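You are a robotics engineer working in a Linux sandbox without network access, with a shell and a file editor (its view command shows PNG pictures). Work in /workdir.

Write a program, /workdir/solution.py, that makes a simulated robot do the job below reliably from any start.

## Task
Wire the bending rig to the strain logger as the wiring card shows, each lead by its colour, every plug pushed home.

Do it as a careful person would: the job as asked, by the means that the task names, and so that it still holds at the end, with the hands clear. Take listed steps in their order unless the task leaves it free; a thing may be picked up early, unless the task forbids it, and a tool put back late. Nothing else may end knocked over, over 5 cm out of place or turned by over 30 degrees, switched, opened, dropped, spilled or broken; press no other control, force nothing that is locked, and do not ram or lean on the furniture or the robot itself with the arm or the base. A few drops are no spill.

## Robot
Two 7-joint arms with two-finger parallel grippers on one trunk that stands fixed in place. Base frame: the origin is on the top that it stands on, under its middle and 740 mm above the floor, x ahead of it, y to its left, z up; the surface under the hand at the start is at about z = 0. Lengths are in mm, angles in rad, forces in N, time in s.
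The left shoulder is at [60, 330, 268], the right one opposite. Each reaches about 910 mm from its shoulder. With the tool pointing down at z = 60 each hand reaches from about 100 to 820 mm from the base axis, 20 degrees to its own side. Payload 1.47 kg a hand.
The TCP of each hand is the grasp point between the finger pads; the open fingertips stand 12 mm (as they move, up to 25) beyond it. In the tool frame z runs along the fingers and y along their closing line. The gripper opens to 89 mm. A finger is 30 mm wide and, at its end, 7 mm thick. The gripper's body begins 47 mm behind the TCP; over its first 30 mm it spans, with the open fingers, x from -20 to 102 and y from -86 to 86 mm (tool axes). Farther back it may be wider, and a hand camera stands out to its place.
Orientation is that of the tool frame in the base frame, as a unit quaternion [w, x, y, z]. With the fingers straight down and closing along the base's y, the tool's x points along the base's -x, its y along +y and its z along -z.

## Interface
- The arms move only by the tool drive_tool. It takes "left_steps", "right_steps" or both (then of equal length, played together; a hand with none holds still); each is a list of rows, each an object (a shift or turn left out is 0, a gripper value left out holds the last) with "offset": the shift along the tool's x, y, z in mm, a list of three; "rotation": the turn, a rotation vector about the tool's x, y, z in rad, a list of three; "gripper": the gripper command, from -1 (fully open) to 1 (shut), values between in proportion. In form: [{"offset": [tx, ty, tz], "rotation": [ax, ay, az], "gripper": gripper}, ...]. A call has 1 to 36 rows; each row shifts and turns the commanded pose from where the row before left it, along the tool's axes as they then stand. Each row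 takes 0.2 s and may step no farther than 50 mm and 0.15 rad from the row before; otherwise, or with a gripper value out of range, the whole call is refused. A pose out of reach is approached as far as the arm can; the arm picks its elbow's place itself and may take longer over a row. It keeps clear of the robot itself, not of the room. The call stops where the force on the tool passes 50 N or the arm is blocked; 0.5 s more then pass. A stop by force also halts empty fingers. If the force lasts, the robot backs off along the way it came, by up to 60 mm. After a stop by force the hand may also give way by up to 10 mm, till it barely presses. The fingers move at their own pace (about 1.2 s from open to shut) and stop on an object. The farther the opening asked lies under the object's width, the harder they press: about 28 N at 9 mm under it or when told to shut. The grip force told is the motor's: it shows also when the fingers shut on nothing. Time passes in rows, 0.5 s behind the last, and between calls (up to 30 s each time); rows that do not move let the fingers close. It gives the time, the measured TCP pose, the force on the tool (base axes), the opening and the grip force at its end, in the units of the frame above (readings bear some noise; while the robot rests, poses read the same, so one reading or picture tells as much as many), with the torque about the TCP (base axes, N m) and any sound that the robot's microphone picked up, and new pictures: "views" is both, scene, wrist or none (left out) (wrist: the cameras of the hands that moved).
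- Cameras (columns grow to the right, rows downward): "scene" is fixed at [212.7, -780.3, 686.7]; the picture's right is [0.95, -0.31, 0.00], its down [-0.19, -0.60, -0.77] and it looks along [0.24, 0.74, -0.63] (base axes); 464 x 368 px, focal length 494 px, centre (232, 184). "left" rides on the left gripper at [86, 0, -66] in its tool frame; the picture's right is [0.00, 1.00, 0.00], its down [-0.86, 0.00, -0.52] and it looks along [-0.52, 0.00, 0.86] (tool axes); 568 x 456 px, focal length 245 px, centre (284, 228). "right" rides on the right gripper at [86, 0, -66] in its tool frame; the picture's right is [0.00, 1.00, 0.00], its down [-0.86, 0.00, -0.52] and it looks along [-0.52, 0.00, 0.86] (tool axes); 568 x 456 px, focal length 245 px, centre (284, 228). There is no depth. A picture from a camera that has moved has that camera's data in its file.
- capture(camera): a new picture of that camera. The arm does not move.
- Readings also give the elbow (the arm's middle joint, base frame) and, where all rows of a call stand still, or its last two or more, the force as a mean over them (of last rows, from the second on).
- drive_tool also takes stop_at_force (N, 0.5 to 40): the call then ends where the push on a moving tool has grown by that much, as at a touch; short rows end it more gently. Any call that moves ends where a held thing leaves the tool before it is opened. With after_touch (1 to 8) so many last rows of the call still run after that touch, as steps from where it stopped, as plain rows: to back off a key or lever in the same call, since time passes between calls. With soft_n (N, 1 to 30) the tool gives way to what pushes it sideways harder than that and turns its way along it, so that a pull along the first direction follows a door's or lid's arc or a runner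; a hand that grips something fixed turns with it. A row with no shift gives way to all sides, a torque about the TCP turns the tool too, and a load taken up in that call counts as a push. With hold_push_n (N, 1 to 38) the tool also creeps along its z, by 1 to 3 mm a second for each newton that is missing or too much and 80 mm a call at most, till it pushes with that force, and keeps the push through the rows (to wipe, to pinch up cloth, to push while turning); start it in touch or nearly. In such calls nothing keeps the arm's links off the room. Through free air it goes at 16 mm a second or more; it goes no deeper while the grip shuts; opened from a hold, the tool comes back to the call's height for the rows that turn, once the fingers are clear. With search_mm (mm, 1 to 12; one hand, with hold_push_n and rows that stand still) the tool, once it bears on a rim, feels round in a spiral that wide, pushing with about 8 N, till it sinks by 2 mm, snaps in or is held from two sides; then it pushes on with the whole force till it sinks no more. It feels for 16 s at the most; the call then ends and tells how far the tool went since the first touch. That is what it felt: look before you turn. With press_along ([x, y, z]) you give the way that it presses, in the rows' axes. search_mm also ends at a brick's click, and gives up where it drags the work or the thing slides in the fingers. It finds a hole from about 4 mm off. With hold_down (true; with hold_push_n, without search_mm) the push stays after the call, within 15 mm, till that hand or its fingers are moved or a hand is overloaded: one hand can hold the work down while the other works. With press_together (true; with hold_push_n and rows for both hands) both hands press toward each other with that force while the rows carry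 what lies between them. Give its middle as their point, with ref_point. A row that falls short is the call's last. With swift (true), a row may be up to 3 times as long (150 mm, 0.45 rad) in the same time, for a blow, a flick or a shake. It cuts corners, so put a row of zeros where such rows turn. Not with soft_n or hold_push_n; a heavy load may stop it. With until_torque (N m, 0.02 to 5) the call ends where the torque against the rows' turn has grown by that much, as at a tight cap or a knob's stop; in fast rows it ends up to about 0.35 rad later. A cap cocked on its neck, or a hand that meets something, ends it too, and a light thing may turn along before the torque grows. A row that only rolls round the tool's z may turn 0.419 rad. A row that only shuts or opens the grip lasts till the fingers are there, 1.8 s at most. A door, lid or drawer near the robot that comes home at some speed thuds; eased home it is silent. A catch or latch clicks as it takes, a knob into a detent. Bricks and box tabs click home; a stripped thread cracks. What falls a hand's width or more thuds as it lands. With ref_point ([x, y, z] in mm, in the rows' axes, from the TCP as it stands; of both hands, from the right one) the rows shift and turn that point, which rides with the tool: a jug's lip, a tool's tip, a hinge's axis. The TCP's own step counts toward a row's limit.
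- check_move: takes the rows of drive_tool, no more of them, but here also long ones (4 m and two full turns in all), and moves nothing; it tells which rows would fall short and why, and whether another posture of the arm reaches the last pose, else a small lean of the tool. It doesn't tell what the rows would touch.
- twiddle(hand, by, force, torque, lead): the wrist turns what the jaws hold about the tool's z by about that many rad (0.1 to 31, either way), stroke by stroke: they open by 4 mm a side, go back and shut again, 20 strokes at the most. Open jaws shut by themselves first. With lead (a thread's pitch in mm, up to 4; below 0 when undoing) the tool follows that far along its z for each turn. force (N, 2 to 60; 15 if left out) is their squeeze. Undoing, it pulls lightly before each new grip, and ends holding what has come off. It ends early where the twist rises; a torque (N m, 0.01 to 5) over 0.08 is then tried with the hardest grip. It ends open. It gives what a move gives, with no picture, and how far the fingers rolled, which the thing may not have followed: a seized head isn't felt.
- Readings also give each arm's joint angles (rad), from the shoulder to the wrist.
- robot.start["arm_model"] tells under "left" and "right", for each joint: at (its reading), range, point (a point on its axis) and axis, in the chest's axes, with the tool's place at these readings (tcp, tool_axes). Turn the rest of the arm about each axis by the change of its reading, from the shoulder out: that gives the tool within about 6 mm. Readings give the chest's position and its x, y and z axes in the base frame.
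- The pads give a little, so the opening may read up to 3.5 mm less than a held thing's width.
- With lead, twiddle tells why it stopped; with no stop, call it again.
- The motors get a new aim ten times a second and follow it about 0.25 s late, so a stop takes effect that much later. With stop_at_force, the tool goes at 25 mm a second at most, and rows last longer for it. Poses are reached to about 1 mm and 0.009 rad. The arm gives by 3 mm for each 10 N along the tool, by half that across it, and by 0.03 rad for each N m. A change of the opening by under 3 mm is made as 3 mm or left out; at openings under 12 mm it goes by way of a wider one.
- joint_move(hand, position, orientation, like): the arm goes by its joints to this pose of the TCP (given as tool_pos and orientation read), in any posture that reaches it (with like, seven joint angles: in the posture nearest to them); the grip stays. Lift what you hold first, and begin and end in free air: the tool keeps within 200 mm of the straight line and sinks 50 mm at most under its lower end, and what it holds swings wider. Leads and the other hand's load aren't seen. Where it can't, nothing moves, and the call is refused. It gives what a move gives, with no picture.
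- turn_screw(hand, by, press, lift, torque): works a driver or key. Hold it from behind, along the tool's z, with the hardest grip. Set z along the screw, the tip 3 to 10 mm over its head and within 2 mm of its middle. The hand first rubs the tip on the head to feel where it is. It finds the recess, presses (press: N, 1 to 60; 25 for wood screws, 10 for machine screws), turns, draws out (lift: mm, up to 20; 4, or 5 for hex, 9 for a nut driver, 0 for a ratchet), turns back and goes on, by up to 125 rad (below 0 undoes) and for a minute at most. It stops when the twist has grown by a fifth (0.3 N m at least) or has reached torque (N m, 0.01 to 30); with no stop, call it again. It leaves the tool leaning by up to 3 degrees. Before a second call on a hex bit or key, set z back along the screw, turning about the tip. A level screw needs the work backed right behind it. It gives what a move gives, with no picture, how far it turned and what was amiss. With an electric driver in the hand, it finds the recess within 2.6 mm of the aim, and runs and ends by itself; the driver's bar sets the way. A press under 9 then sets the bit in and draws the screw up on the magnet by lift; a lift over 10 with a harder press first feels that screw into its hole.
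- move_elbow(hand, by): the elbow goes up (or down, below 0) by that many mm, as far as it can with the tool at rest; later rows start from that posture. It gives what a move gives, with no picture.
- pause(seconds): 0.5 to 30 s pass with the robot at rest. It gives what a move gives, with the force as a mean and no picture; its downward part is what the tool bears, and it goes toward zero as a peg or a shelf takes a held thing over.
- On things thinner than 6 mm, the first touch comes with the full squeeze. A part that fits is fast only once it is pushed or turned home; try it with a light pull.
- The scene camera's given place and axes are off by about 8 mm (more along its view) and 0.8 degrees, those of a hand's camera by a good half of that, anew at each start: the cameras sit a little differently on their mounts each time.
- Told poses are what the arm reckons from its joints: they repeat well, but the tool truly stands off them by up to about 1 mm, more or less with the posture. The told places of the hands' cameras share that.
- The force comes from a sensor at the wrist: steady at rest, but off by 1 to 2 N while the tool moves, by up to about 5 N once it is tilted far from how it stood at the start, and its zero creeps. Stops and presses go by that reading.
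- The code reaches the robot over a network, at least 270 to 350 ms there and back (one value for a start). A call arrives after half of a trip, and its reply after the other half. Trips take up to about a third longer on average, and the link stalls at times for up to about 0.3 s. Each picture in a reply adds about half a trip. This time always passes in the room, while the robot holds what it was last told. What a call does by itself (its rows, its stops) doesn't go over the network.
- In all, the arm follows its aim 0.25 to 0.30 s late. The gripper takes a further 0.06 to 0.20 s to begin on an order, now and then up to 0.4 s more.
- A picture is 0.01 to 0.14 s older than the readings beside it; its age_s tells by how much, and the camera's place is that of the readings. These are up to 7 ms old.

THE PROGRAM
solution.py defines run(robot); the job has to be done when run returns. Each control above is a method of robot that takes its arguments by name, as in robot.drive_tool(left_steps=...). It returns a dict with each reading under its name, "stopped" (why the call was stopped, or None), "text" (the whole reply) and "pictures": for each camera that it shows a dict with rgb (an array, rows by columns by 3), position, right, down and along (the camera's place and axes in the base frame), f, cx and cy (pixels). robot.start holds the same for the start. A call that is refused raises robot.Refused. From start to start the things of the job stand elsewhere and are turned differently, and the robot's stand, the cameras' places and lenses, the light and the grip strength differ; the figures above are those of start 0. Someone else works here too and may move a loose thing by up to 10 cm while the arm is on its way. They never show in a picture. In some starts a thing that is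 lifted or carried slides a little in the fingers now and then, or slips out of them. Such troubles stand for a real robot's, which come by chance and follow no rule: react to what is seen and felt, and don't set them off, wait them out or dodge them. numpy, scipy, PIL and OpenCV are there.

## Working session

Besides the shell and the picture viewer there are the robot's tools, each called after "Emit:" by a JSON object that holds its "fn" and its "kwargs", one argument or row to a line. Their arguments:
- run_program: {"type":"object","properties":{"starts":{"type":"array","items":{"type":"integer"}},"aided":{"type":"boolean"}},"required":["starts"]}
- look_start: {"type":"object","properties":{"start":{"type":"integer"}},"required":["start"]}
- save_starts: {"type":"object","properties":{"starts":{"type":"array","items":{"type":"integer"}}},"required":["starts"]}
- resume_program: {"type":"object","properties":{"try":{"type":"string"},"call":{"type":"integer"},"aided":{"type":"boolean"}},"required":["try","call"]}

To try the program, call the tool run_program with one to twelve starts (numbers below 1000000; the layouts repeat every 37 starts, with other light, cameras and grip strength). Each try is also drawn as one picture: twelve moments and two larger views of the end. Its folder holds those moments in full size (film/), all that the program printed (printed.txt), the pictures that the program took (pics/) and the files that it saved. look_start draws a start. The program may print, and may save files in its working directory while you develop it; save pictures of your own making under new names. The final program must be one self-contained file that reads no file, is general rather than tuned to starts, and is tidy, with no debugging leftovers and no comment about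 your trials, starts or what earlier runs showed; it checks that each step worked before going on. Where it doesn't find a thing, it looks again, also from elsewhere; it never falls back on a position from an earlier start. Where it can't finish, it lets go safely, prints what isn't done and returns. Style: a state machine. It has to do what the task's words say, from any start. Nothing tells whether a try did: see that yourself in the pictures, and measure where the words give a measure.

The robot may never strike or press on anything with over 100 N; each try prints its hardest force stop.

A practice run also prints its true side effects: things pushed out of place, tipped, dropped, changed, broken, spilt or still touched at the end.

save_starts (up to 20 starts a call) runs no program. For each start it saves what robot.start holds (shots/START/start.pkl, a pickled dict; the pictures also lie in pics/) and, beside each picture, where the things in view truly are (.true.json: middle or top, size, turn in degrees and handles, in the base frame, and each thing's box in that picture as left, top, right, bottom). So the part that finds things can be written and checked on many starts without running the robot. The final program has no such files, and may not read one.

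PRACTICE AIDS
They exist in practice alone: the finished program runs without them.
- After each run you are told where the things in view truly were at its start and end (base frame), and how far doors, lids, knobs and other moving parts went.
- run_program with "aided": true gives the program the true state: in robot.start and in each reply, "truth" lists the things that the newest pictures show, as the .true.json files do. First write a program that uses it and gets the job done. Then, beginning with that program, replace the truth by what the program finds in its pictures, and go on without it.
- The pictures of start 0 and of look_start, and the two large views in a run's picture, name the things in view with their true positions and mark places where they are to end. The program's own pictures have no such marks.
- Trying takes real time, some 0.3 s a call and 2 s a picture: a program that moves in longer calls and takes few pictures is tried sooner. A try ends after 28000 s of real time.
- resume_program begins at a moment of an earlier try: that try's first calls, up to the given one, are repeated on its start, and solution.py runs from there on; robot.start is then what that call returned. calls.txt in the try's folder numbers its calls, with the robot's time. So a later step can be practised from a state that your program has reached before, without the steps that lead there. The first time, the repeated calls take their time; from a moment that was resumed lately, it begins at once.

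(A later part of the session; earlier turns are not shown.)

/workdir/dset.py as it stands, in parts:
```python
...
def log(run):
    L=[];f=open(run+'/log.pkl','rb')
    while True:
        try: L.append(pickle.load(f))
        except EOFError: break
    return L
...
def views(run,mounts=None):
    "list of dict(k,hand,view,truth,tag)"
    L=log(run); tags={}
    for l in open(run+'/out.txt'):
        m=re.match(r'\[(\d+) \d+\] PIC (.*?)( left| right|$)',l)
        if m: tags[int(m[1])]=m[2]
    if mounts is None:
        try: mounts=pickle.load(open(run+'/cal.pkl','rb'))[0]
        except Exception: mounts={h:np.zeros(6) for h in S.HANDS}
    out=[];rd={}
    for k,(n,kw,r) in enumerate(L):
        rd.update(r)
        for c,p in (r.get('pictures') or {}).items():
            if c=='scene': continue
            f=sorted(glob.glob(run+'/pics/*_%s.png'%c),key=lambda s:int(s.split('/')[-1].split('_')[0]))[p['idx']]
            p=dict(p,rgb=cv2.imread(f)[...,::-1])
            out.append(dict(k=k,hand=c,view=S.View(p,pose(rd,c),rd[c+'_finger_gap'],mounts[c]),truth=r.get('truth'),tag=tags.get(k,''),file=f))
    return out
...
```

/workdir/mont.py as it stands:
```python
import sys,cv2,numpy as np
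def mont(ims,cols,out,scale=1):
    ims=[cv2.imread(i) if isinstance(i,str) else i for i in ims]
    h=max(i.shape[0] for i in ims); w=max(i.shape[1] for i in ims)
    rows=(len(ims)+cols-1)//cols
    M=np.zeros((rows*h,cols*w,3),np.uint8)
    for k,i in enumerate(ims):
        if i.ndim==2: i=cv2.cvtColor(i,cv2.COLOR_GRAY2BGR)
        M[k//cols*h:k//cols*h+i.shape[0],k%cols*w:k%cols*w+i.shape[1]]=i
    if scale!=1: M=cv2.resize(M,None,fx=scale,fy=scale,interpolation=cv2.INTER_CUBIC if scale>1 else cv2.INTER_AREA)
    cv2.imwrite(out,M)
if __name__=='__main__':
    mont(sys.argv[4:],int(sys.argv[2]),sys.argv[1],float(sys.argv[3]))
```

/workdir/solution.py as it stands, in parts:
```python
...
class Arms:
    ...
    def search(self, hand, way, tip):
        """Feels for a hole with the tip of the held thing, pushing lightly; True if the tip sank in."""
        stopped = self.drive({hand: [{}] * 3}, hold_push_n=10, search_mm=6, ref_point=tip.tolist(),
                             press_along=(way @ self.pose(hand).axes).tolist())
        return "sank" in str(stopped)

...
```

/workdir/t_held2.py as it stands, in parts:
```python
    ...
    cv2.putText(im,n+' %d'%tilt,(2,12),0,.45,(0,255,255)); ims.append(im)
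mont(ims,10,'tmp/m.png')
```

Emit:
{"fn": "run_program", "kwargs": {
  "starts": [0,1,2,3,4,5,6,7,8,12],
  "aided": true
}}

```text
start 0: the program ran to its end; ended at 915 s after 438 calls; force stops 0; side effects: none; picture: runs/019_start0/film.png
truly, at the start (base frame, mm): green lead middle [332.0, 32.0, 3.0]; green plug middle [333.0, 297.0, 7.0], turned 0.0 degrees; green plug middle [332.0, -233.0, 7.0], turned -1.0 degrees; red lead middle [221.0, 2.0, 3.0]; red plug middle [225.0, 267.0, 7.0], turned -1.0 degrees; red plug middle [219.0, -263.0, 7.0], turned -2.0 degrees; yellow lead middle [411.0, 5.0, 3.0]; yellow plug middle [422.0, 270.0, 7.0], turned 178.0 degrees; yellow plug middle [403.0, -260.0, 7.0], turned -2.0 degrees; blue lead middle [306.0, -39.0, 3.0]; blue plug middle [309.0, 226.0, 7.0], turned -1.0 degrees; blue plug middle [301.0, -304.0, 7.0], turned 179.0 degrees; white lead middle [372.0, -27.0, 3.0]; white plug middle [372.0, 238.0, 7.0], turned -179.0 degrees; white plug middle [371.0, -292.0, 7.0], turned -180.0 degrees; orange lead middle [261.0, -12.0, 3.0]
truly, at the end (base frame, mm): green lead middle [334.0, 86.0, 16.0]; green plug middle [446.0, 268.0, 40.0], turned 77.0 degrees; green plug middle [426.0, -95.0, 40.0], turned 90.0 degrees; red lead middle [314.0, 93.0, 19.0]; red plug middle [446.0, 224.0, 40.0], turned 89.0 degrees; red plug middle [429.0, -52.0, 40.0], turned 84.0 degrees; yellow lead middle [336.0, 7.0, 20.0]; yellow plug middle [445.0, 180.0, 40.0], turned 88.0 degrees; yellow plug middle [421.0, -183.0, 40.0], turned 88.0 degrees; blue lead middle [310.0, 5.0, 20.0]; blue plug middle [444.0, 137.0, 40.0], turned 92.0 degrees; blue plug middle [423.0, -139.0, 40.0], turned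 84.0 degrees; white lead middle [328.0, -81.0, 17.0]; white plug middle [444.0, 92.0, 40.0], turned -87.0 degrees; white plug middle [416.0, -271.0, 40.0], turned -95.0 degrees; orange lead middle [306.0, -80.0, 18.0]

start 1: the program ran to its end; ended at 828 s after 424 calls; force stops 0; side effects: none; picture: runs/019_start1/film.png
truly, at the start (base frame, mm): green lead middle [412.0, 132.0, 4.0]; green plug middle [345.0, 384.0, 7.0], turned 6.0 degrees; green plug middle [449.0, -120.0, 7.0], turned 164.0 degrees; red lead middle [170.0, -58.0, 3.0]; red plug middle [194.0, 206.0, 7.0], turned -5.0 degrees; red plug middle [146.0, -321.0, 7.0], turned -6.0 degrees; yellow lead middle [380.0, -17.0, 4.0]; yellow plug middle [386.0, 237.0, 7.0], turned 158.0 degrees; yellow plug middle [434.0, -275.0, 7.0], turned 6.0 degrees; blue lead middle [287.0, -33.0, 3.0]; blue plug middle [302.0, 232.0, 7.0], turned -4.0 degrees; blue plug middle [269.0, -297.0, 7.0], turned 176.0 degrees; white lead middle [405.0, -20.0, 3.0]; white plug middle [418.0, 240.0, 7.0], turned 7.0 degrees; white plug middle [396.0, -282.0, 7.0], turned -179.0 degrees; orange lead middle [266.0, 95.0, 3.0]
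truly, at the end (base frame, mm): green lead middle [369.0, 135.0, 16.0]; green plug middle [473.0, 312.0, 40.0], turned -91.0 degrees; green plug middle [469.0, -48.0, 40.0], turned -96.0 degrees; red lead middle [357.0, 123.0, 20.0]; red plug middle [470.0, 269.0, 40.0], turned -92.0 degrees; red plug middle [471.0, -5.0, 40.0], turned -92.0 degrees; yellow lead middle [376.0, 62.0, 22.0]; yellow plug middle [468.0, 225.0, 40.0], turned 84.0 degrees; yellow plug middle [463.0, -136.0, 40.0], turned 88.0 degrees; blue lead middle [341.0, 49.0, 17.0]; blue plug middle [465.0, 181.0, 40.0], turned -91.0 degrees; blue plug middle [466.0, -92.0, 40.0], turned -95.0 degrees; white lead middle [359.0, -38.0, 15.0]; white plug middle [463.0, 137.0, 40.0], turned 84.0 degrees; white plug middle [458.0, -224.0, 40.0], turned 89.0 degrees; orange lead middle [338.0, -31.0, 16.0]

start 2: the program ran to its end; ended at 1152 s after 786 calls; force stops 0; side effects: none; picture: runs/019_start2/film.png
truly, at the start (base frame, mm): green lead middle [397.0, 78.0, 3.0]; green plug middle [380.0, 340.0, 7.0], turned -177.0 degrees; green plug middle [419.0, -184.0, 7.0], turned 1.0 degrees; red lead middle [187.0, -49.0, 3.0]; red plug middle [200.0, 216.0, 7.0], turned -3.0 degrees; red plug middle [174.0, -313.0, 7.0], turned -4.0 degrees; yellow lead middle [417.0, -1.0, 4.0]; yellow plug middle [408.0, 250.0, 7.0], turned 28.0 degrees; yellow plug middle [399.0, -260.0, 7.0], turned -177.0 degrees; blue lead middle [319.0, -43.0, 3.0]; blue plug middle [308.0, 221.0, 7.0], turned 2.0 degrees; blue plug middle [327.0, -308.0, 7.0], turned -178.0 degrees; white lead middle [367.0, 8.0, 3.0]; white plug middle [366.0, 273.0, 7.0], turned -180.0 degrees; white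 plug middle [366.0, -257.0, 7.0], turned -180.0 degrees; orange lead middle [275.0, -75.0, 3.0]
truly, at the end (base frame, mm): green lead middle [345.0, 121.0, 3.0]; green plug middle [380.0, 375.0, 7.0], turned -23.0 degrees; green plug middle [400.0, -133.0, 7.0], turned -158.0 degrees; red lead middle [168.0, -46.0, 3.0]; red plug middle [199.0, 216.0, 7.0], turned -3.0 degrees; red plug middle [170.0, -307.0, 7.0], turned -169.0 degrees; yellow lead middle [353.0, -5.0, 15.0]; yellow plug middle [451.0, 174.0, 40.0], turned -75.0 degrees; yellow plug middle [447.0, -189.0, 40.0], turned -85.0 degrees; blue lead middle [326.0, -54.0, 9.0]; blue plug middle [461.0, 131.0, 40.0], turned -69.0 degrees; blue plug middle [327.0, -306.0, 7.0], turned -172.0 degrees; white lead middle [363.0, -105.0, 18.0]; white plug middle [473.0, 88.0, 40.0], turned 99.0 degrees; white plug middle [458.0, -277.0, 40.0], turned 100.0 degrees; orange lead middle [201.0, -127.0, 3.0]
CRASH ^^
  File "solution.py", line 1040, in call
    reply = getattr(self.robot, control)(**arguments)
  File "solution.py", line 1680, in f
    if s.__dict__.get('t',0)>1150: raise SystemError('dev time cap')
                                   ^^^^^^^^^^^^^^^^^^^^^^^^^^^^^^^^^
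SystemError: dev time cap

start 3: the program ran to its end; ended at 1151 s after 566 calls; force stops 1, the hardest at 64 N; side effects: bl red b is still touched; picture: runs/019_start3/film.png
truly, at the start (base frame, mm): green lead middle [371.0, -7.0, 3.0]; green plug middle [373.0, 258.0, 7.0], turned -1.0 degrees; green plug middle [368.0, -272.0, 7.0], turned -1.0 degrees; red lead middle [178.0, 181.0, 3.0]; red plug middle [178.0, 446.0, 7.0], turned 0.0 degrees; red plug middle [180.0, -84.0, 7.0], turned -1.0 degrees; yellow lead middle [350.0, 100.0, 3.0]; yellow plug middle [350.0, 365.0, 7.0], turned -180.0 degrees; yellow plug middle [350.0, -165.0, 7.0], turned 0.0 degrees; blue lead middle [255.0, 91.0, 3.0]; blue plug middle [258.0, 356.0, 7.0], turned -1.0 degrees; blue plug middle [250.0, -174.0, 7.0], turned 179.0 degrees; white lead middle [315.0, 60.0, 3.0]; white plug middle [320.0, 325.0, 7.0], turned 180.0 degrees; white plug middle [308.0, -205.0, 7.0], turned 179.0 degrees; orange lead middle [195.0, 28.0, 3.0]
truly, at the end (base frame, mm): green lead middle [311.0, 190.0, 19.0]; green plug middle [416.0, 377.0, 40.0], turned 88.0 degrees; green plug middle [412.0, 12.0, 40.0], turned -111.0 degrees; red lead middle [292.0, 200.0, 19.0]; red plug middle [417.0, 333.0, 40.0], turned -87.0 degrees; red plug middle [417.0, 56.0, 40.0], turned -96.0 degrees; yellow lead middle [304.0, 120.0, 18.0]; yellow plug middle [418.0, 289.0, 40.0], turned -33.0 degrees; yellow plug middle [394.0, -74.0, 40.0], turned -131.0 degrees; blue lead middle [286.0, 116.0, 19.0]; blue plug middle [420.0, 245.0, 40.0], turned -87.0 degrees; blue plug middle [403.0, -31.0, 40.0], turned -104.0 degrees; white lead middle [280.0, 60.0, 5.0];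 white plug middle [405.0, 200.0, 7.0], turned 59.0 degrees; white plug middle [362.0, -153.0, 7.0], turned 56.0 degrees; orange lead middle [279.0, 35.0, 18.0]
CRASH ^^
  File "solution.py", line 1040, in call
    reply = getattr(self.robot, control)(**arguments)
  File "solution.py", line 1680, in f
    if s.__dict__.get('t',0)>1150: raise SystemError('dev time cap')
                                   ^^^^^^^^^^^^^^^^^^^^^^^^^^^^^^^^^
SystemError: dev time cap

start 4: the program ran to its end; ended at 1153 s after 637 calls; force stops 20, the hardest at 68 N; side effects: none; picture: runs/019_start4/film.png
truly, at the start (base frame, mm): green lead middle [337.0, -133.0, 3.0]; green plug middle [332.0, 132.0, 7.0], turned 1.0 degrees; green plug middle [342.0, -398.0, 7.0], turned 1.0 degrees; red lead middle [246.0, 18.0, 3.0]; red plug middle [272.0, 282.0, 7.0], turned -5.0 degrees; red plug middle [205.0, -243.0, 7.0], turned 167.0 degrees; yellow lead middle [435.0, 15.0, 3.0]; yellow plug middle [438.0, 280.0, 7.0], turned 180.0 degrees; yellow plug middle [433.0, -250.0, 7.0], turned -1.0 degrees; blue lead middle [314.0, -41.0, 3.0]; blue plug middle [317.0, 224.0, 7.0], turned -1.0 degrees; blue plug middle [307.0, -306.0, 7.0], turned 179.0 degrees; white lead middle [403.0, -179.0, 3.0]; white plug middle [373.0, 84.0, 7.0], turned -173.0 degrees; white plug middle [433.0, -443.0, 7.0], turned -173.0 degrees; orange lead middle [212.0, -105.0, 3.0]
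truly, at the end (base frame, mm): green lead middle [318.0, -162.0, 9.0]; green plug middle [390.0, 70.0, 7.0], turned -154.0 degrees; green plug middle [294.0, -419.0, 7.0], turned 6.0 degrees; red lead middle [246.0, 18.0, 3.0]; red plug middle [272.0, 282.0, 7.0], turned -5.0 degrees; red plug middle [205.0, -243.0, 7.0], turned 167.0 degrees; yellow lead middle [329.0, 63.0, 15.0]; yellow plug middle [477.0, 149.0, 40.0], turned 83.0 degrees; yellow plug middle [377.0, -145.0, 40.0], turned 50.0 degrees; blue lead middle [295.0, 10.0, 3.0]; blue plug middle [320.0, 255.0, 7.0], turned -34.0 degrees; blue plug middle [298.0, -243.0, 7.0], turned 162.0 degrees; white lead middle [330.0, 6.0, 14.0]; white plug middle [469.0, 61.0, 40.0], turned 84.0 degrees; white plug middle [318.0, -210.0, 40.0], turned 48.0 degrees; orange lead middle [212.0, -105.0, 3.0]
CRASH ^^
  File "solution.py", line 1040, in call
    reply = getattr(self.robot, control)(**arguments)
  File "solution.py", line 1680, in f
    if s.__dict__.get('t',0)>1150: raise SystemError('dev time cap')
                                   ^^^^^^^^^^^^^^^^^^^^^^^^^^^^^^^^^
SystemError: dev time cap

start 5: the program ran to its end; ended at 977 s after 475 calls; force stops 0; side effects: none; picture: runs/019_start5/film.png
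truly, at the start (base frame, mm): green lead middle [334.0, -13.0, 4.0]; green plug middle [336.0, 252.0, 7.0], turned -170.0 degrees; green plug middle [333.0, -278.0, 7.0], turned 2.0 degrees; red lead middle [200.0, -48.0, 3.0]; red plug middle [182.0, -312.0, 7.0], turned -5.0 degrees; yellow lead middle [329.0, -119.0, 3.0]; yellow plug middle [400.0, 136.0, 7.0], turned 164.0 degrees; yellow plug middle [260.0, -375.0, 7.0], turned -14.0 degrees; blue lead middle [297.0, -20.0, 4.0]; blue plug middle [296.0, 245.0, 7.0], turned 0.0 degrees; blue plug middle [296.0, -285.0, 7.0], turned -178.0 degrees; white lead middle [382.0, -90.0, 4.0]; white plug middle [352.0, 173.0, 7.0], turned -175.0 degrees; white plug middle [414.0, -354.0, 7.0], turned 6.0 degrees; orange lead middle [315.0, 85.0, 3.0]; orange plug middle [356.0, 347.0, 7.0], turned -7.0 degrees
truly, at the end (base frame, mm): green lead middle [336.0, 68.0, 21.0]; green plug middle [434.0, 260.0, 40.0], turned -91.0 degrees; green plug middle [439.0, -90.0, 40.0], turned -89.0 degrees; red lead middle [312.0, 87.0, 19.0]; red plug middle [435.0, 216.0, 40.0], turned 98.0 degrees; red plug middle [440.0, -46.0, 40.0], turned 136.0 degrees; yellow lead middle [332.0, 4.0, 15.0]; yellow plug middle [435.0, 172.0, 40.0], turned -87.0 degrees; yellow plug middle [439.0, -178.0, 40.0], turned -96.0 degrees; blue lead middle [321.0, -3.0, 18.0]; blue plug middle [435.0, 128.0, 40.0], turned -89.0 degrees; blue plug middle [439.0, -134.0, 40.0], turned -92.0 degrees; white lead middle [330.0, -90.0, 16.0]; white plug middle [436.0, 84.0, 40.0], turned -88.0 degrees; white plug middle [437.0, -266.0, 40.0], turned -92.0 degrees; orange lead middle [331.0, -54.0, 20.0]

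start 6: the program ran to its end; ended at 1157 s after 567 calls; force stops 1, the hardest at 50 N; side effects: bl red a is still touched; bl red b is still touched; picture: runs/019_start6/film.png
truly, at the start (base frame, mm): green lead middle [282.0, -112.0, 3.0]; green plug middle [282.0, 153.0, 7.0], turned 0.0 degrees; green plug middle [282.0, -377.0, 7.0], turned -1.0 degrees; red lead middle [167.0, -138.0, 3.0]; red plug middle [156.0, 127.0, 7.0], turned 2.0 degrees; red plug middle [178.0, -403.0, 7.0], turned 1.0 degrees; yellow lead middle [371.0, -116.0, 3.0]; yellow plug middle [378.0, 149.0, 7.0], turned 179.0 degrees; yellow plug middle [364.0, -380.0, 7.0], turned -2.0 degrees; blue lead middle [330.0, -206.0, 3.0]; blue plug middle [366.0, 56.0, 7.0], turned -7.0 degrees; blue plug middle [291.0, -468.0, 7.0], turned 172.0 degrees; white lead middle [336.0, -35.0, 4.0]; white plug middle [337.0, 228.0, 7.0], turned 177.0 degrees; white plug middle [383.0, -293.0, 7.0], turned 18.0 degrees; orange lead middle [219.0, -111.0, 3.0]
truly, at the end (base frame, mm): green lead middle [291.0, -20.0, 17.0]; green plug middle [398.0, 170.0, 40.0], turned -57.0 degrees; green plug middle [395.0, -184.0, 40.0], turned -104.0 degrees; red lead middle [241.0, -14.0, 44.0]; red plug middle [361.0, 120.0, 89.0], turned 87.0 degrees; red plug middle [353.0, -138.0, 90.0], turned 83.0 degrees; yellow lead middle [300.0, -93.0, 14.0]; yellow plug middle [413.0, 83.0, 40.0], turned 51.0 degrees; yellow plug middle [391.0, -272.0, 40.0], turned -95.0 degrees; blue lead middle [284.0, -70.0, 18.0]; blue plug middle [418.0, 40.0, 40.0], turned -79.0 degrees; blue plug middle [392.0, -227.0, 40.0], turned -107.0 degrees; white lead middle [300.0, -179.0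, 18.0]; white plug middle [427.0, -4.0, 40.0], turned 98.0 degrees; white plug middle [387.0, -359.0, 40.0], turned -95.0 degrees; orange lead middle [252.0, -197.0, 12.0]
CRASH ^^
  File "solution.py", line 1040, in call
    reply = getattr(self.robot, control)(**arguments)
  File "solution.py", line 1680, in f
    if s.__dict__.get('t',0)>1150: raise SystemError('dev time cap')
                                   ^^^^^^^^^^^^^^^^^^^^^^^^^^^^^^^^^
SystemError: dev time cap

start 7: the program ran to its end; ended at 1154 s after 540 calls; force stops 0; side effects: none; picture: runs/019_start7/film.png
truly, at the start (base frame, mm): green lead middle [302.0, -45.0, 4.0]; green plug middle [409.0, 184.0, 7.0], turned 133.0 degrees; green plug middle [269.0, -305.0, 7.0], turned -5.0 degrees; red lead middle [253.0, 125.0, 3.0]; red plug middle [273.0, 389.0, 7.0], turned -4.0 degrees; red plug middle [233.0, -139.0, 7.0], turned -14.0 degrees; yellow lead middle [424.0, -60.0, 3.0]; yellow plug middle [481.0, 197.0, 7.0], turned 160.0 degrees; yellow plug middle [395.0, -323.0, 7.0], turned -6.0 degrees; blue lead middle [313.0, 94.0, 3.0]; blue plug middle [317.0, 359.0, 7.0], turned -1.0 degrees; blue plug middle [305.0, -170.0, 7.0], turned 179.0 degrees; white lead middle [434.0, 155.0, 3.0]; white plug middle [496.0, 413.0, 7.0], turned 167.0 degrees; white plug middle [373.0, -103.0, 7.0], turned 167.0 degrees; orange lead middle [213.0, -16.0, 3.0]
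truly, at the end (base frame, mm): green lead middle [353.0, 140.0, 17.0]; green plug middle [477.0, 324.0, 40.0], turned -65.0 degrees; green plug middle [432.0, -31.0, 40.0], turned -96.0 degrees; red lead middle [337.0, 130.0, 19.0]; red plug middle [480.0, 280.0, 40.0], turned 89.0 degrees; red plug middle [435.0, 13.0, 40.0], turned 90.0 degrees; yellow lead middle [353.0, 75.0, 14.0]; yellow plug middle [481.0, 236.0, 40.0], turned 83.0 degrees; yellow plug middle [428.0, -119.0, 40.0], turned 90.0 degrees; blue lead middle [332.0, 71.0, 17.0]; blue plug middle [483.0, 192.0, 40.0], turned 85.0 degrees; blue plug middle [430.0, -75.0, 40.0], turned -96.0 degrees; white lead middle [353.0, -24.0, 17.0]; white plug middle [486.0, 148.0, 40.0], turned -86.0 degrees; white plug middle [422.0, -207.0, 40.0], turned -94.0 degrees; orange lead middle [316.0, 14.0, 15.0]
CRASH ^^
  File "solution.py", line 1040, in call
    reply = getattr(self.robot, control)(**arguments)
  File "solution.py", line 1680, in f
    if s.__dict__.get('t',0)>1150: raise SystemError('dev time cap')
                                   ^^^^^^^^^^^^^^^^^^^^^^^^^^^^^^^^^
SystemError: dev time cap

start 8: the program ran to its end; ended at 729 s after 359 calls; force stops 1, the hardest at 62 N; side effects: none; picture: runs/019_start8/film.png
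truly, at the start (base frame, mm): green lead middle [288.0, -160.0, 3.0]; green plug middle [342.0, 98.0, 7.0], turned 178.0 degrees; green plug middle [229.0, -417.0, 7.0], turned -13.0 degrees; red lead middle [252.0, 53.0, 3.0]; red plug middle [297.0, 314.0, 7.0], turned -10.0 degrees; red plug middle [207.0, -208.0, 7.0], turned -11.0 degrees; yellow lead middle [397.0, -176.0, 3.0]; yellow plug middle [429.0, 85.0, 7.0], turned -177.0 degrees; yellow plug middle [359.0, -436.0, 7.0], turned -179.0 degrees; blue lead middle [309.0, -56.0, 5.0]; blue plug middle [298.0, 206.0, 7.0], turned -8.0 degrees; blue plug middle [297.0, -318.0, 7.0], turned 173.0 degrees; white lead middle [379.0, 6.0, 3.0]; white plug middle [391.0, 268.0, 7.0], turned 179.0 degrees; white plug middle [430.0, -246.0, 7.0], turned -146.0 degrees; orange lead middle [301.0, 39.0, 3.0]
truly, at the end (base frame, mm): green lead middle [358.0, 41.0, 18.0]; green plug middle [467.0, 228.0, 40.0], turned 39.0 degrees; green plug middle [451.0, -138.0, 40.0], turned 100.0 degrees; red lead middle [337.0, 50.0, 18.0]; red plug middle [466.0, 185.0, 40.0], turned 80.0 degrees; red plug middle [451.0, -94.0, 40.0], turned 63.0 degrees; yellow lead middle [360.0, -49.0, 20.0]; yellow plug middle [465.0, 141.0, 40.0], turned 88.0 degrees; yellow plug middle [451.0, -226.0, 40.0], turned 90.0 degrees; blue lead middle [346.0, -40.0, 20.0]; blue plug middle [463.0, 97.0, 40.0], turned -91.0 degrees; blue plug middle [452.0, -182.0, 40.0], turned -96.0 degrees; white lead middle [360.0, -121.0, 18.0]; white plug middle [461.0, 53.0, 40.0], turned -87.0 degrees; white plug middle [453.0, -314.0, 40.0], turned -92.0 degrees; orange lead middle [340.0, -110.0, 17.0]

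start 12: the program ran to its end; ended at 893 s after 432 calls; force stops 0; side effects: none; picture: runs/019_start12/film.png
truly, at the start (base frame, mm): green lead middle [298.0, -137.0, 3.0]; green plug middle [334.0, 125.0, 7.0], turned -8.0 degrees; green plug middle [261.0, -399.0, 7.0], turned -8.0 degrees; red lead middle [219.0, -83.0, 4.0]; red plug middle [216.0, 172.0, 7.0], turned 161.0 degrees; red plug middle [221.0, -342.0, 7.0], turned -10.0 degrees; yellow lead middle [431.0, -46.0, 3.0]; yellow plug middle [451.0, 219.0, 7.0], turned 176.0 degrees; yellow plug middle [413.0, -310.0, 7.0], turned -5.0 degrees; blue lead middle [375.0, -201.0, 4.0]; blue plug middle [423.0, 41.0, 7.0], turned 19.0 degrees; blue plug middle [307.0, -446.0, 7.0], turned -178.0 degrees; white lead middle [367.0, -83.0, 3.0]; white plug middle [386.0, 171.0, 7.0], turned 163.0 degrees; white plug middle [372.0, -335.0, 7.0], turned -23.0 degrees; orange lead middle [222.0, -30.0, 3.0]
truly, at the end (base frame, mm): green lead middle [353.0, 41.0, 19.0]; green plug middle [464.0, 220.0, 40.0], turned -63.0 degrees; green plug middle [454.0, -143.0, 40.0], turned -107.0 degrees; red lead middle [346.0, 15.0, 21.0]; red plug middle [468.0, 176.0, 40.0], turned 92.0 degrees; red plug middle [460.0, -99.0, 40.0], turned 81.0 degrees; yellow lead middle [355.0, -40.0, 17.0]; yellow plug middle [471.0, 132.0, 40.0], turned 87.0 degrees; yellow plug middle [441.0, -230.0, 40.0], turned 166.0 degrees; blue lead middle [346.0, -68.0, 16.0]; blue plug middle [475.0, 88.0, 40.0], turned -84.0 degrees; blue plug middle [447.0, -186.0, 40.0], turned -99.0 degrees; white lead middle [349.0, -122.0, 18.0]; white plug middle [477.0, 44.0, 40.0], turned -81.0 degrees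; white plug middle [429.0, -317.0, 40.0], turned -114.0 degrees; orange lead middle [345.0, -99.0, 22.0]
```

```bash
cd /workdir; cp solution.py tmp/sol_019.py; cat > summ.py <<'E'
import sys,re,glob,collections
for r in sorted(glob.glob('runs/%s_start*'%sys.argv[1]),key=lambda s:int(s.split('start')[1])):
    L=open(r+'/out.txt').read().split('\n'); c=collections.Counter(); F=[]; last=0
    for l in L:
        m=re.search(r'STATE (\w+)',l)
        if m and m[1] in('SHIFT','PICK','PUT_DOWN','PRESS_HOME','INSPECT','SURVEY'): c[m[1][:5].lower()]+=1
        for k in('SNAG','LOST','REFUSED','judge','elbow','heard pop','thud','passed its limit','CRASH','left the tool','blocked','search False'):
            if k in l: c[k.split()[-1]]+=1
        m=re.search(r'step \S+ \[\s*(\S+)',l)
        if m: last=max(last,-float(m[1]))
        if 'INSERTED' in l: F.append('%d%s'%(last,'' if 'True' in l else '!')); last=0
    print(r[5:],[l for l in L if 'END real' in l][-1:],' '.join('%s=%d'%x for x in c.items()),'| F',' '.join(F))
E
python3 summ.py 019; cat > lg.sh <<'E'
#!/bin/bash
# lg.sh run from to [exclude regex]
awk -F'[][ ]' -v a=$2 -v b=$3 '$2>=a && $2<=b' runs/$1/out.txt | grep -v "PIC survey\|STATE\|  step\|heard snap\|\] fit \|${4:-XXXX}" | sed 's/the readings are from.*//; s/the commanded.*//; s/array//g; s/  */ /g' | cut -c1-${W:-170}
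E
chmod +x lg.sh; ./lg.sh 019_start4 50 330 'seen [gbro]\|\] gap'
```

```text
019_start0 ['[438 915] END real 1333 cpu 41'] surve=13 shift=5 pick=7 SNAG=1 put_d=1 inspe=1 | F 12 0 11 17 0 17 18 13 17 14 18 10
019_start1 ['[424 828] END real 1310 cpu 34'] surve=12 shift=5 pick=6 inspe=1 | F 17 25 11 19 13 13 0 19 0 0 12 21
019_start2 ['[787 1152] END real 1515 cpu 86'] surve=30 shift=19 pick=6 press=1 inspe=5 judge=32 put_d=2 CRASH=1 | F 25 0 28! 0 29
019_start3 ['[567 1151] END real 1660 cpu 43'] surve=12 elbow=6 shift=5 pick=7 False=3 press=6 inspe=2 judge=16 limit=1 CRASH=1 | F 19 18 16 22 30! 18! 0 18 19 21 15 17!
019_start4 ['[638 1153] END real 1609 cpu 71'] surve=34 shift=13 pick=19 limit=20 press=1 tool=1 SNAG=2 CRASH=1 | F 20 0 6! 0
019_start5 ['[475 977] END real 1589 cpu 39'] surve=14 shift=7 pick=6 press=2 inspe=1 | F 29! 14 28! 0 19 17 14 0 9 0 17 0
019_start6 ['[568 1157] END real 1799 cpu 46'] surve=20 shift=9 pick=11 press=1 tool=1 limit=1 put_d=5 elbow=2 CRASH=1 | F 17 24! 15 24 10 21 0 25 19
019_start7 ['[541 1154] END real 1785 cpu 57'] surve=19 pick=10 shift=8 tool=1 put_d=3 press=1 elbow=6 CRASH=1 | F 19 19 22 25! 16 0 0 21 0 13 0
019_start8 ['[359 729] END real 1145 cpu 29'] surve=10 shift=3 elbow=4 pick=6 limit=1 False=1 inspe=1 | F 18 0 0 14 0 14 0 11 16 20 19 14
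019_start12 ['[432 893] END real 1459 cpu 36'] surve=13 shift=5 pick=7 inspe=1 | F 17 25 16 17 17 0 0 19 12 12 11 13
[50 62] PIC card 0.05
[52 64] PIC card 0.04
[52 64] wiring [('g', 0), ('g', 1), ('r', 1), ('r', 0), ('y', 2), ('y', 3), ('b', 3), ('b', 2), ('w', 4), ('w', 5), ('o', 5), ('o', 4)] None
[58 74] seen yellow [(438, 279, 90, 83), (433, -248, -91, 80)]
[58 74] seen white [(374, 82, 97, 78), (433, -442, -84, 79)]
[58 74] choose yellow left None 62.75
[60 74] shift options yellow left [('ends', 'left', 1.0), ('cord', 'left', 2.26)]
[62 81] PIC close yellow left [(([-0.5, -0.5]), 1, 88)]
[64 88] down yellow left ends cost 1.0 touched True off [0.6 0.5 0.7] [-0.1 -0.9 0.8] z 7.0
[66 91] shift by [-129.9 75. 0. ] from [437.7 278.5 35.8]
[77 115] seen yellow [(309, 357, 97, 85), (428, -155, -79, 82)]
[77 115] seen white [(373, 81, 97, 74), (433, -443, -84, 81)]
[78 115] choose yellow left ('left', 26, 0.0) 213.0
[78 115] choose yellow right None 37.05
[80 115] shift options yellow right [('ends', 'right', 1.36), ('cord', 'right', 2.34)]
[82 123] PIC close yellow right [(([-0.6, 0.1]), -2, 87)]
[84 130] down yellow right ends cost 1.36 touched True off [1. 0.1 0.8] [-0.1 0.1 1.6] z 7.0
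[86 133] shift by [-63.8 17.1 0. ] from [ 423.1 -156.1 35.5]
[97 154] seen yellow [(306, 370, 100, 85), (368, -140, -93, 82)]
[97 154] seen white [(374, 83, 94, 67), (434, -443, -84, 80)]
[98 154] choose yellow left ('left', 26, 0.0) 222.04
[99 154] choose yellow right ('right', 26, 0.0) 97.25
[101 160] PIC close yellow left [(([0.1, 0.4]), 0, 87)]
[103 167] down yellow left barrel cost 0.0 touched True off [ 0.8 0.8 -0.3] [-0.2 -0.4 0.3] z 7.0
[106 170] PIC close yellow right [(([-0. , -0.2]), -1, 85)]
[108 177] down yellow right barrel cost 0.0 touched True off [ 0.2 -1. -0.5] [ 0. -0.3 0.5] z 7.0
[112 195] PIC held yellow left track True [0.1 0.1 0. ] hold [-6.2 0. 20.4] seen [-6.1 0.1 21.1] 4.54 0.57 gap 13.6 TRUE [-6. -0. 20.6] 90
[114 202] search True [ 8.4 0.1 -0.6] [-1.1 -0.4 -0.5]
[122 214] INSERTED yellow left True [-2.3 0.2 0.2]
[126 219] PIC held yellow right track True [-0.1 -0.3 0. ] hold [-5.9 -0. 20.5] seen [-6. 0.3 20.9] 4.62 0.54 gap 13.6 TRUE [-5.9 -0.2 21.2] 90
[128 226] search True [12.9 -0.2 -0.4] [-0.8 -0.1 -0.5]
[128 226] INSERTED yellow right True [-0.8 -0.1 -0.5]
[136 238] seen white [(372, 82, 95, 63), (432, -442, -84, 80)]
[137 238] choose white left ('left', 26, 2.76) 129.13
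[139 238] shift options white left [('ends', 'left', 3.16), ('cord', 'left', 2.1)]
[142 252] down white left cord cost 2.1 touched True off [ 0.7 -0.2 0. ] [-0.8 -0.4 0.7] z 7.0
[144 254] shift by [-150. 0. 0.] from [379.4 20.6 26.3]
[155 275] seen white [(329, 81, 87, 66), (435, -431, -82, 79)]
[156 275] choose white left ('left', 26, 1.98) 172.06
[157 275] choose white right ('right', 26, 0.0) 76.16
[159 282] PIC close white left [(([0.7, 1.1]), -1, 70)]
[161 288] down white left barrel cost 1.42 touched True off [ 0.8 -0.7 3.2] [-0.1 -0.1 1.3] z 7.0
[163 292] STOP stopped in row 2 (left hand): the force on the tool passed its limit at 50 N (
[164 292] PIC close white right [(([1.7, 0.6]), 0, 80)]
[166 300] down white right barrel cost 0.0 touched True off [-0.2 -0.1 -0.3] [-0.3 -0.1 0.5] z 7.0
[170 313] PIC held white left track True [0. 0.2 0. ] hold [-7.1 0. 24.3] seen [-6.5 -0.7 23.8] 4.31 0.56 gap 14.0 TRUE [-6.8 -0.4 23.8] 90
[172 320] search True [ 6.6 -0.9 -3.3] [ 1.5 0.4 -0.4]
[173 321] STOP stopped in row 3 (left hand): the force on the tool passed its limit at 50 N (
[174 322] INSERTED white left False [-2.6 -1.6 -0.6]
[178 327] PIC held white right track True [0.3 0.1 0. ] hold [-7. 0. 20.6] seen [-6.6 0.7 20.4] 4.01 0.51 gap 14.0 TRUE [-6.7 0.5 20.8] 90
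[180 342] search True [12.5 0.3 0.1] [-0.6 -0.5 -0.2]
[180 342] INSERTED white right True [-0.6 -0.5 -0.2]
[184 346] PIC press white left 6.5
[187 354] boot gap 8.0 [ 0.1 -0.6 -0.5]
[212 391] choose green left None 7.2
[213 391] shift options green left [None, ('cord', 'left', 2.34)]
[217 405] down green left cord cost 2.34 touched True off [ 1. -0.7 0.1] [-0.5 -0.4 0.2] z 7.0
[219 408] shift by [-125.6 -33.6 0. ] from [421.6 5.2 26.4]
[226 424] STOP stopped in row 8 (left hand): the force on the tool passed its limit at 62 N (
[239 440] choose green left ('left', 23, 0.71) 79.33
[240 440] choose green right ('right', 26, 0.0) 119.78
[242 447] PIC close green left [(([-0.8, -1. ]), 1, 49)]
[244 451] down green left barrel cost 0.61 touched True off [ 0.1 0.5 39.5] [-0.4 -1. 1.5] z 7.0
[259 471] choose green left ('left', 23, 2.91) 79.19
[260 471] shift options green left [('ends', 'left', 2.01), None]
[263 483] PIC close green left [(([-1.5, -3. ]), 1, 51)]
[265 492] down green left ends cost 1.81 touched True off [0.7 0.4 0.3] [-0.2 -0.7 0.6] z 7.0
[267 495] shift by [-21. 36.4 0. ] from [421.4 68.6 36.1]
[279 516] choose green left ('left', 26, 2.22) 102.68
[280 516] choose green right ('right', 23, 0.1) 120.21
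[282 522] PIC close green left [(([-0.2, 0.8]), 1, 52)]
[284 529] down green left barrel cost 1.31 touched True off [ 0.5 -0.6 1.7] [ 0.5 -1. 2.2] z 7.0
[286 532] STOP stopped in row 2 (left hand): the held thing left the tool; 
[287 532] PIC close green right [(([0.3, 0.2]), 1, 78)]
[289 538] down green right barrel cost 0.0 touched True off [-0.6 -0.4 6.3] [-0.6 -0.3 -0.1] z 7.0
[300 553] choose green left ('left', 23, 2.05) 99.34
[301 553] choose green right ('right', 26, 2.0) 120.09
[303 553] shift options green right [('ends', 'right', 1.2), ('cord', 'right', 4.38)]
[305 561] PIC close green right [(([-0.2, -0.1]), 0, 80)]
[307 568] down green right ends cost 1.0 touched True off [-0.4 -0.1 0.3] [ 0.2 -0.7 1.2] z 7.0
[309 571] shift by [-21. -36.4 0. ] from [ 347.1 -384.8 35.7]
[327 598] choose green left ('left', 26, 0.0) 112.9
[328 598] choose green right ('right', 26, 0.0) 151.2
[330 605] PIC close green left [(([-0.4, 0.3]), -1, 60)]
```

View /workdir/runs/019_start4/film.png

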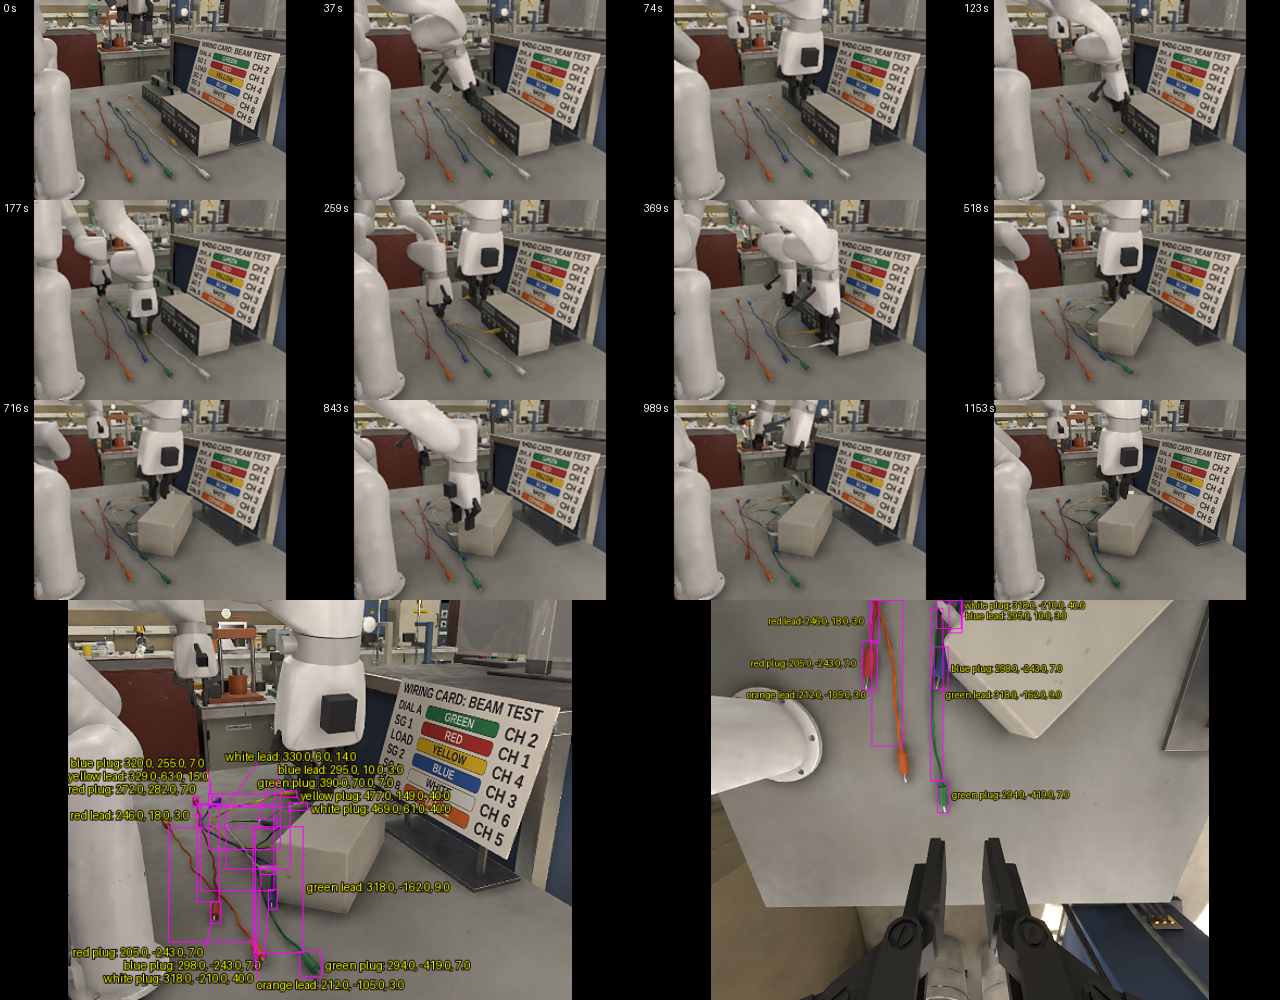

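```bash
cd /workdir && cat > pv.py <<'E'
# pv.py run k1 k2 ... : montage of the pictures taken at these calls
from dset import *
from mont import mont
r='runs/'+sys.argv[1]; ks=[int(a) for a in sys.argv[2:]]; L=log(r); ims=[]
for k in ks:
    for c,p in (L[k][2].get('pictures') or {}).items():
        f=sorted(glob.glob(r+'/pics/*_%s.png'%c),key=lambda s:int(s.split('/')[-1].split('_')[0]))[p['idx']]
        im=(255*(cv2.imread(f)/255)**.75).astype(np.uint8); cv2.putText(im,'%d %s'%(k,c),(4,16),0,.6,(0,255,255),2); ims.append(im)
mont(ims,3 if len(ims)!=4 else 2,'tmp/m.png',.9)
E
python3 - <<'E'
from dset import *
L=log('runs/019_start4')
for k in range(180,242):
    n,kw,r=L[k]
    t=[(x['centre'],x['yaw']) for x in r.get('truth') or [] if 'logger' in x['name']] if n=='capture' else ''
    if t or 216<k<229: print(k,n,r.get('time'),r.get('left_tool_pos'),r.get('left_ft_force'),r.get('left_finger_gap'),t,r.get('heard'))
E
python3 pv.py 019_start4 201 230 231 160 159 170
```

```text
217 drive_tool 404.8 [421.6, 5.2, 25.3] [-0.5, -0.4, 0.2] 17.2  None
218 drive_tool 405.9 [421.6, 5.2, 26.5] [-0.2, -0.8, 0.1] 17.2  None
219 drive_tool 407.7 [421.6, 5.2, 26.4] [-0.3, -0.8, 0.1] 3.2  None
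220 drive_tool 409.8 [421.6, 5.2, 26.4] [-0.3, -0.8, 0.2] 3.2  None
221 drive_tool 410.8 [420.9, 5.8, 33.8] [-0.6, -0.8, -0.5] 3.2  None
222 drive_tool 415.8 [340.5, -19.1, 35.5] [2.4, -1.9, 0.3] 3.2  None
223 drive_tool 418.4 [341.7, -19.2, 29.3] [2.3, -1.2, 0.1] 3.2  None
224 drive_tool 420.1 [341.3, -18.7, 29.3] [3.7, -1.9, 0.6] 18.4  None
225 drive_tool 421.5 [340.6, -17.8, 73.6] [1.8, -2.8, -0.7] 18.4  None
226 drive_tool 423.9 [356.9, 67.2, 175.0] [1.9, 2.2, 0.7] 16.8  None
227 drive_tool 426.4 [370.8, 197.3, 285.4] [-0.3, -0.8, -0.7] 20.4  None
228 capture None None None None [] None
```

View /workdir/tmp/m.png

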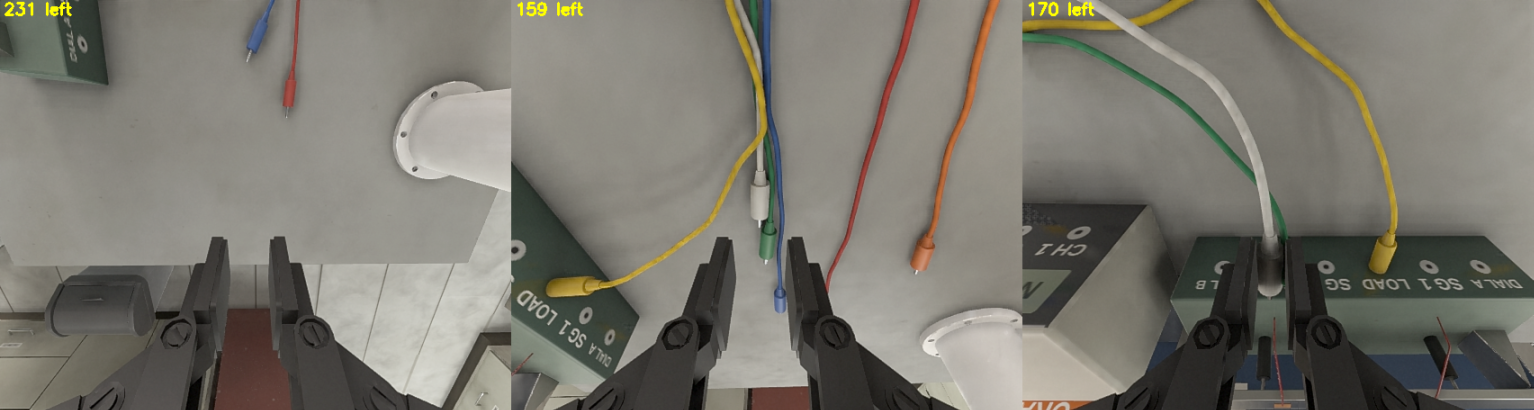

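```bash
cd /workdir && W=140 ./lg.sh 019_start2 53 470 'seen\|\] gap\|PIC close.*(\[\|INSERTED.*True\|  seat' | sed 's/touched True//; s/ z 7.0//; s/hold \[[^]]*\]//' | head -110
```

```text
[54 66] PIC card 0.04
[54 66] wiring [('g', 0), ('g', 1), ('r', 1), ('r', 0), ('y', 2), ('y', 3), ('b', 3), ('b', 2), ('w', 4), ('w', 5), ('o', 5), ('o', 4)] None
[60 76] choose yellow left None 35.37
[61 76] shift options yellow left [('ends', 'left', 1.33), None]
[65 89] down yellow left ends cost 1.3  off [ 0.7 -0.4 0.4] [-0.3 -0.1 0.8]
[67 92] shift by [ -69. -119.5 0. ] from [403.7 245.7 35.7]
[79 115] choose yellow left ('left', 26, 0.2) 128.64
[80 115] choose yellow right ('right', 26, 3.78) 74.56
[82 115] shift options yellow right [('ends', 'right', 1.87), ('cord', 'right', 2.1)]
[86 129] down yellow right ends cost 1.49  off [-0.4 -0.5 8.2] [-1.9 -0.1 2.4]
[95 141] choose yellow left ('left', 26, 0.2) 129.4
[96 141] choose yellow right ('right', 26, 3.79) 74.89
[98 141] shift options yellow right [('ends', 'right', 3.93), ('cord', 'right', 2.1)]
[101 154] down yellow right cord cost 2.1  off [0.8 0.5 2. ] [-0.3 -0.3 1.7]
[103 157] shift by [-85. 147.2 0. ] from [ 383.4 -209.3 27.7]
[115 181] choose yellow left ('left', 26, 0.2) 128.82
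[116 181] choose yellow right ('right', 26, 1.84) 169.05
[120 194] down yellow left barrel cost 0.0  off [ 0.8 0.1 -0.4] [-0.7 0.1 1. ]
[126 212] search True [ 8.6 -0.3 -0. ] [-1.7 0.1 -0.3]
[144 238] choose yellow right ('right', 26, 1.71) 169.2
[148 251] down yellow right barrel cost 1.0  off [ 0.4 -0.4 -0.4] [-0.3 -0.3 0.4]
[154 274] search True [12.3 0.3 0.2] [-0.9 -0.5 -0.2]
[163 287] choose green left ('left', 26, 0.0) 68.42
[163 287] choose green right None 43.76
[164 287] shift options green right [('ends', 'right', 3.32), None]
[168 301] down green right ends cost 2.41  off [-0. 1.4 0.7] [ 0.6 -0.1 0.4]
[170 304] shift by [-63.6 63.6 0. ] from [ 409.8 -185.8 35.7]
[182 321] choose green left ('left', 26, 0.0) 73.23
[182 321] choose green right None 50.97
[183 321] shift options green right [('ends', 'right', 3.58), None]
[192 338] choose green left ('left', 26, 0.0) 73.08
[192 338] choose green right None 51.52
[193 338] shift options green right [('ends', 'right', 5.02), None]
[202 356] choose green left ('left', 26, 0.0) 73.22
[202 356] choose green right None 51.01
[203 356] shift options green right [('ends', 'right', 7.58), None]
[212 373] choose green left ('left', 26, 0.0) 73.11
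[212 373] choose green right None 51.32
[213 373] shift options green right [('ends', 'right', 9.68), None]
[222 390] choose green left ('left', 26, 0.0) 72.83
[222 390] choose green right None 51.2
[223 390] shift options green right [('ends', 'right', 11.48), None]
[232 408] choose green left ('left', 26, 0.0) 73.09
[232 408] choose green right None 51.25
[233 408] shift options green right [('ends', 'right', 14.14), None]
[242 425] choose green left ('left', 26, 0.0) 73.06
[242 425] choose green right None 51.52
[243 425] shift options green right [('ends', 'right', 15.68), None]
[252 442] choose white left ('left', 26, 1.6) 70.8
[254 442] shift options white left [('ends', 'left', 2.57), ('cord', 'left', 2.3)]
[257 454] down white left cord cost 2.3  off [-0.2 -0. 3.8] [-0.5 0.2 1.6]
[266 467] choose white left ('left', 23, 1.21) 70.79
[267 467] choose white right ('right', 26, 0.0) 106.9
[271 479] down white left barrel cost 0.76  off [ 0.8 -1.5 2.9] [-0.9 -0.5 2.5]
[276 489] down white right barrel cost 0.0  off [ 0.6 -0.2 -0.6] [0. 0.3 0.4]
[282 510] search True [8. 0.2 0.8] [-0.9 0.2 -0.3]
[292 525] INSERTED white left False [ 0.3 -0.9 -3.2]
[298 540] search True [12.3 -0. 0.5] [ 0.7 0.4 -1.4]
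[302 545] PIC press white left 3.5
[305 552] boot gap 8.4 [-0.4 0.6 -0.1]
[330 580] choose green right None 52.34
[339 580] shift options green right [('ends', 'left', 25.28), ('cord', 'left', 3.08)]
[342 594] down green left cord cost 3.08  off [0.3 0.6 0.1] [ 0. -0.2 1.1]
[344 597] shift by [-147.2 85. 0. ] from [385. 80.6 26.2]
[362 618] choose blue left ('left', 23, 0.33) 138.42
[366 628] down blue left barrel cost 0.1  off [ 1.4 -0.2 3.2] [-0.6 0.4 1.2]
[372 648] search True [13.1 -0.2 -0.4] [ 0.4 -0.3 0.2]
[388 664] PIC inspect left True
[392 668] judge green left 2 []
[396 673] judge red left 2 []
[398 676] PIC inspect left True
[402 680] judge orange left 2 []
[405 686] PIC inspect right True
[409 689] judge red right 2 []
[413 692] judge green right 2 []
[417 696] judge blue right 2 []
[419 698] PIC inspect right True
[423 701] judge orange right 2 []
[436 710] choose orange left ('left', 26, 0.0) 195.31
[440 722] down orange left barrel cost 0.0  off [ 0. -0.4 -0.4] [-0.3 0.2 1.1]
[461 763] choose orange left ('left', 23, 0.19) 100.59
[465 773] down orange left barrel cost 0.16  off [ 0.6 -0.2 3.3] [1.8 0.8 2.5]
```

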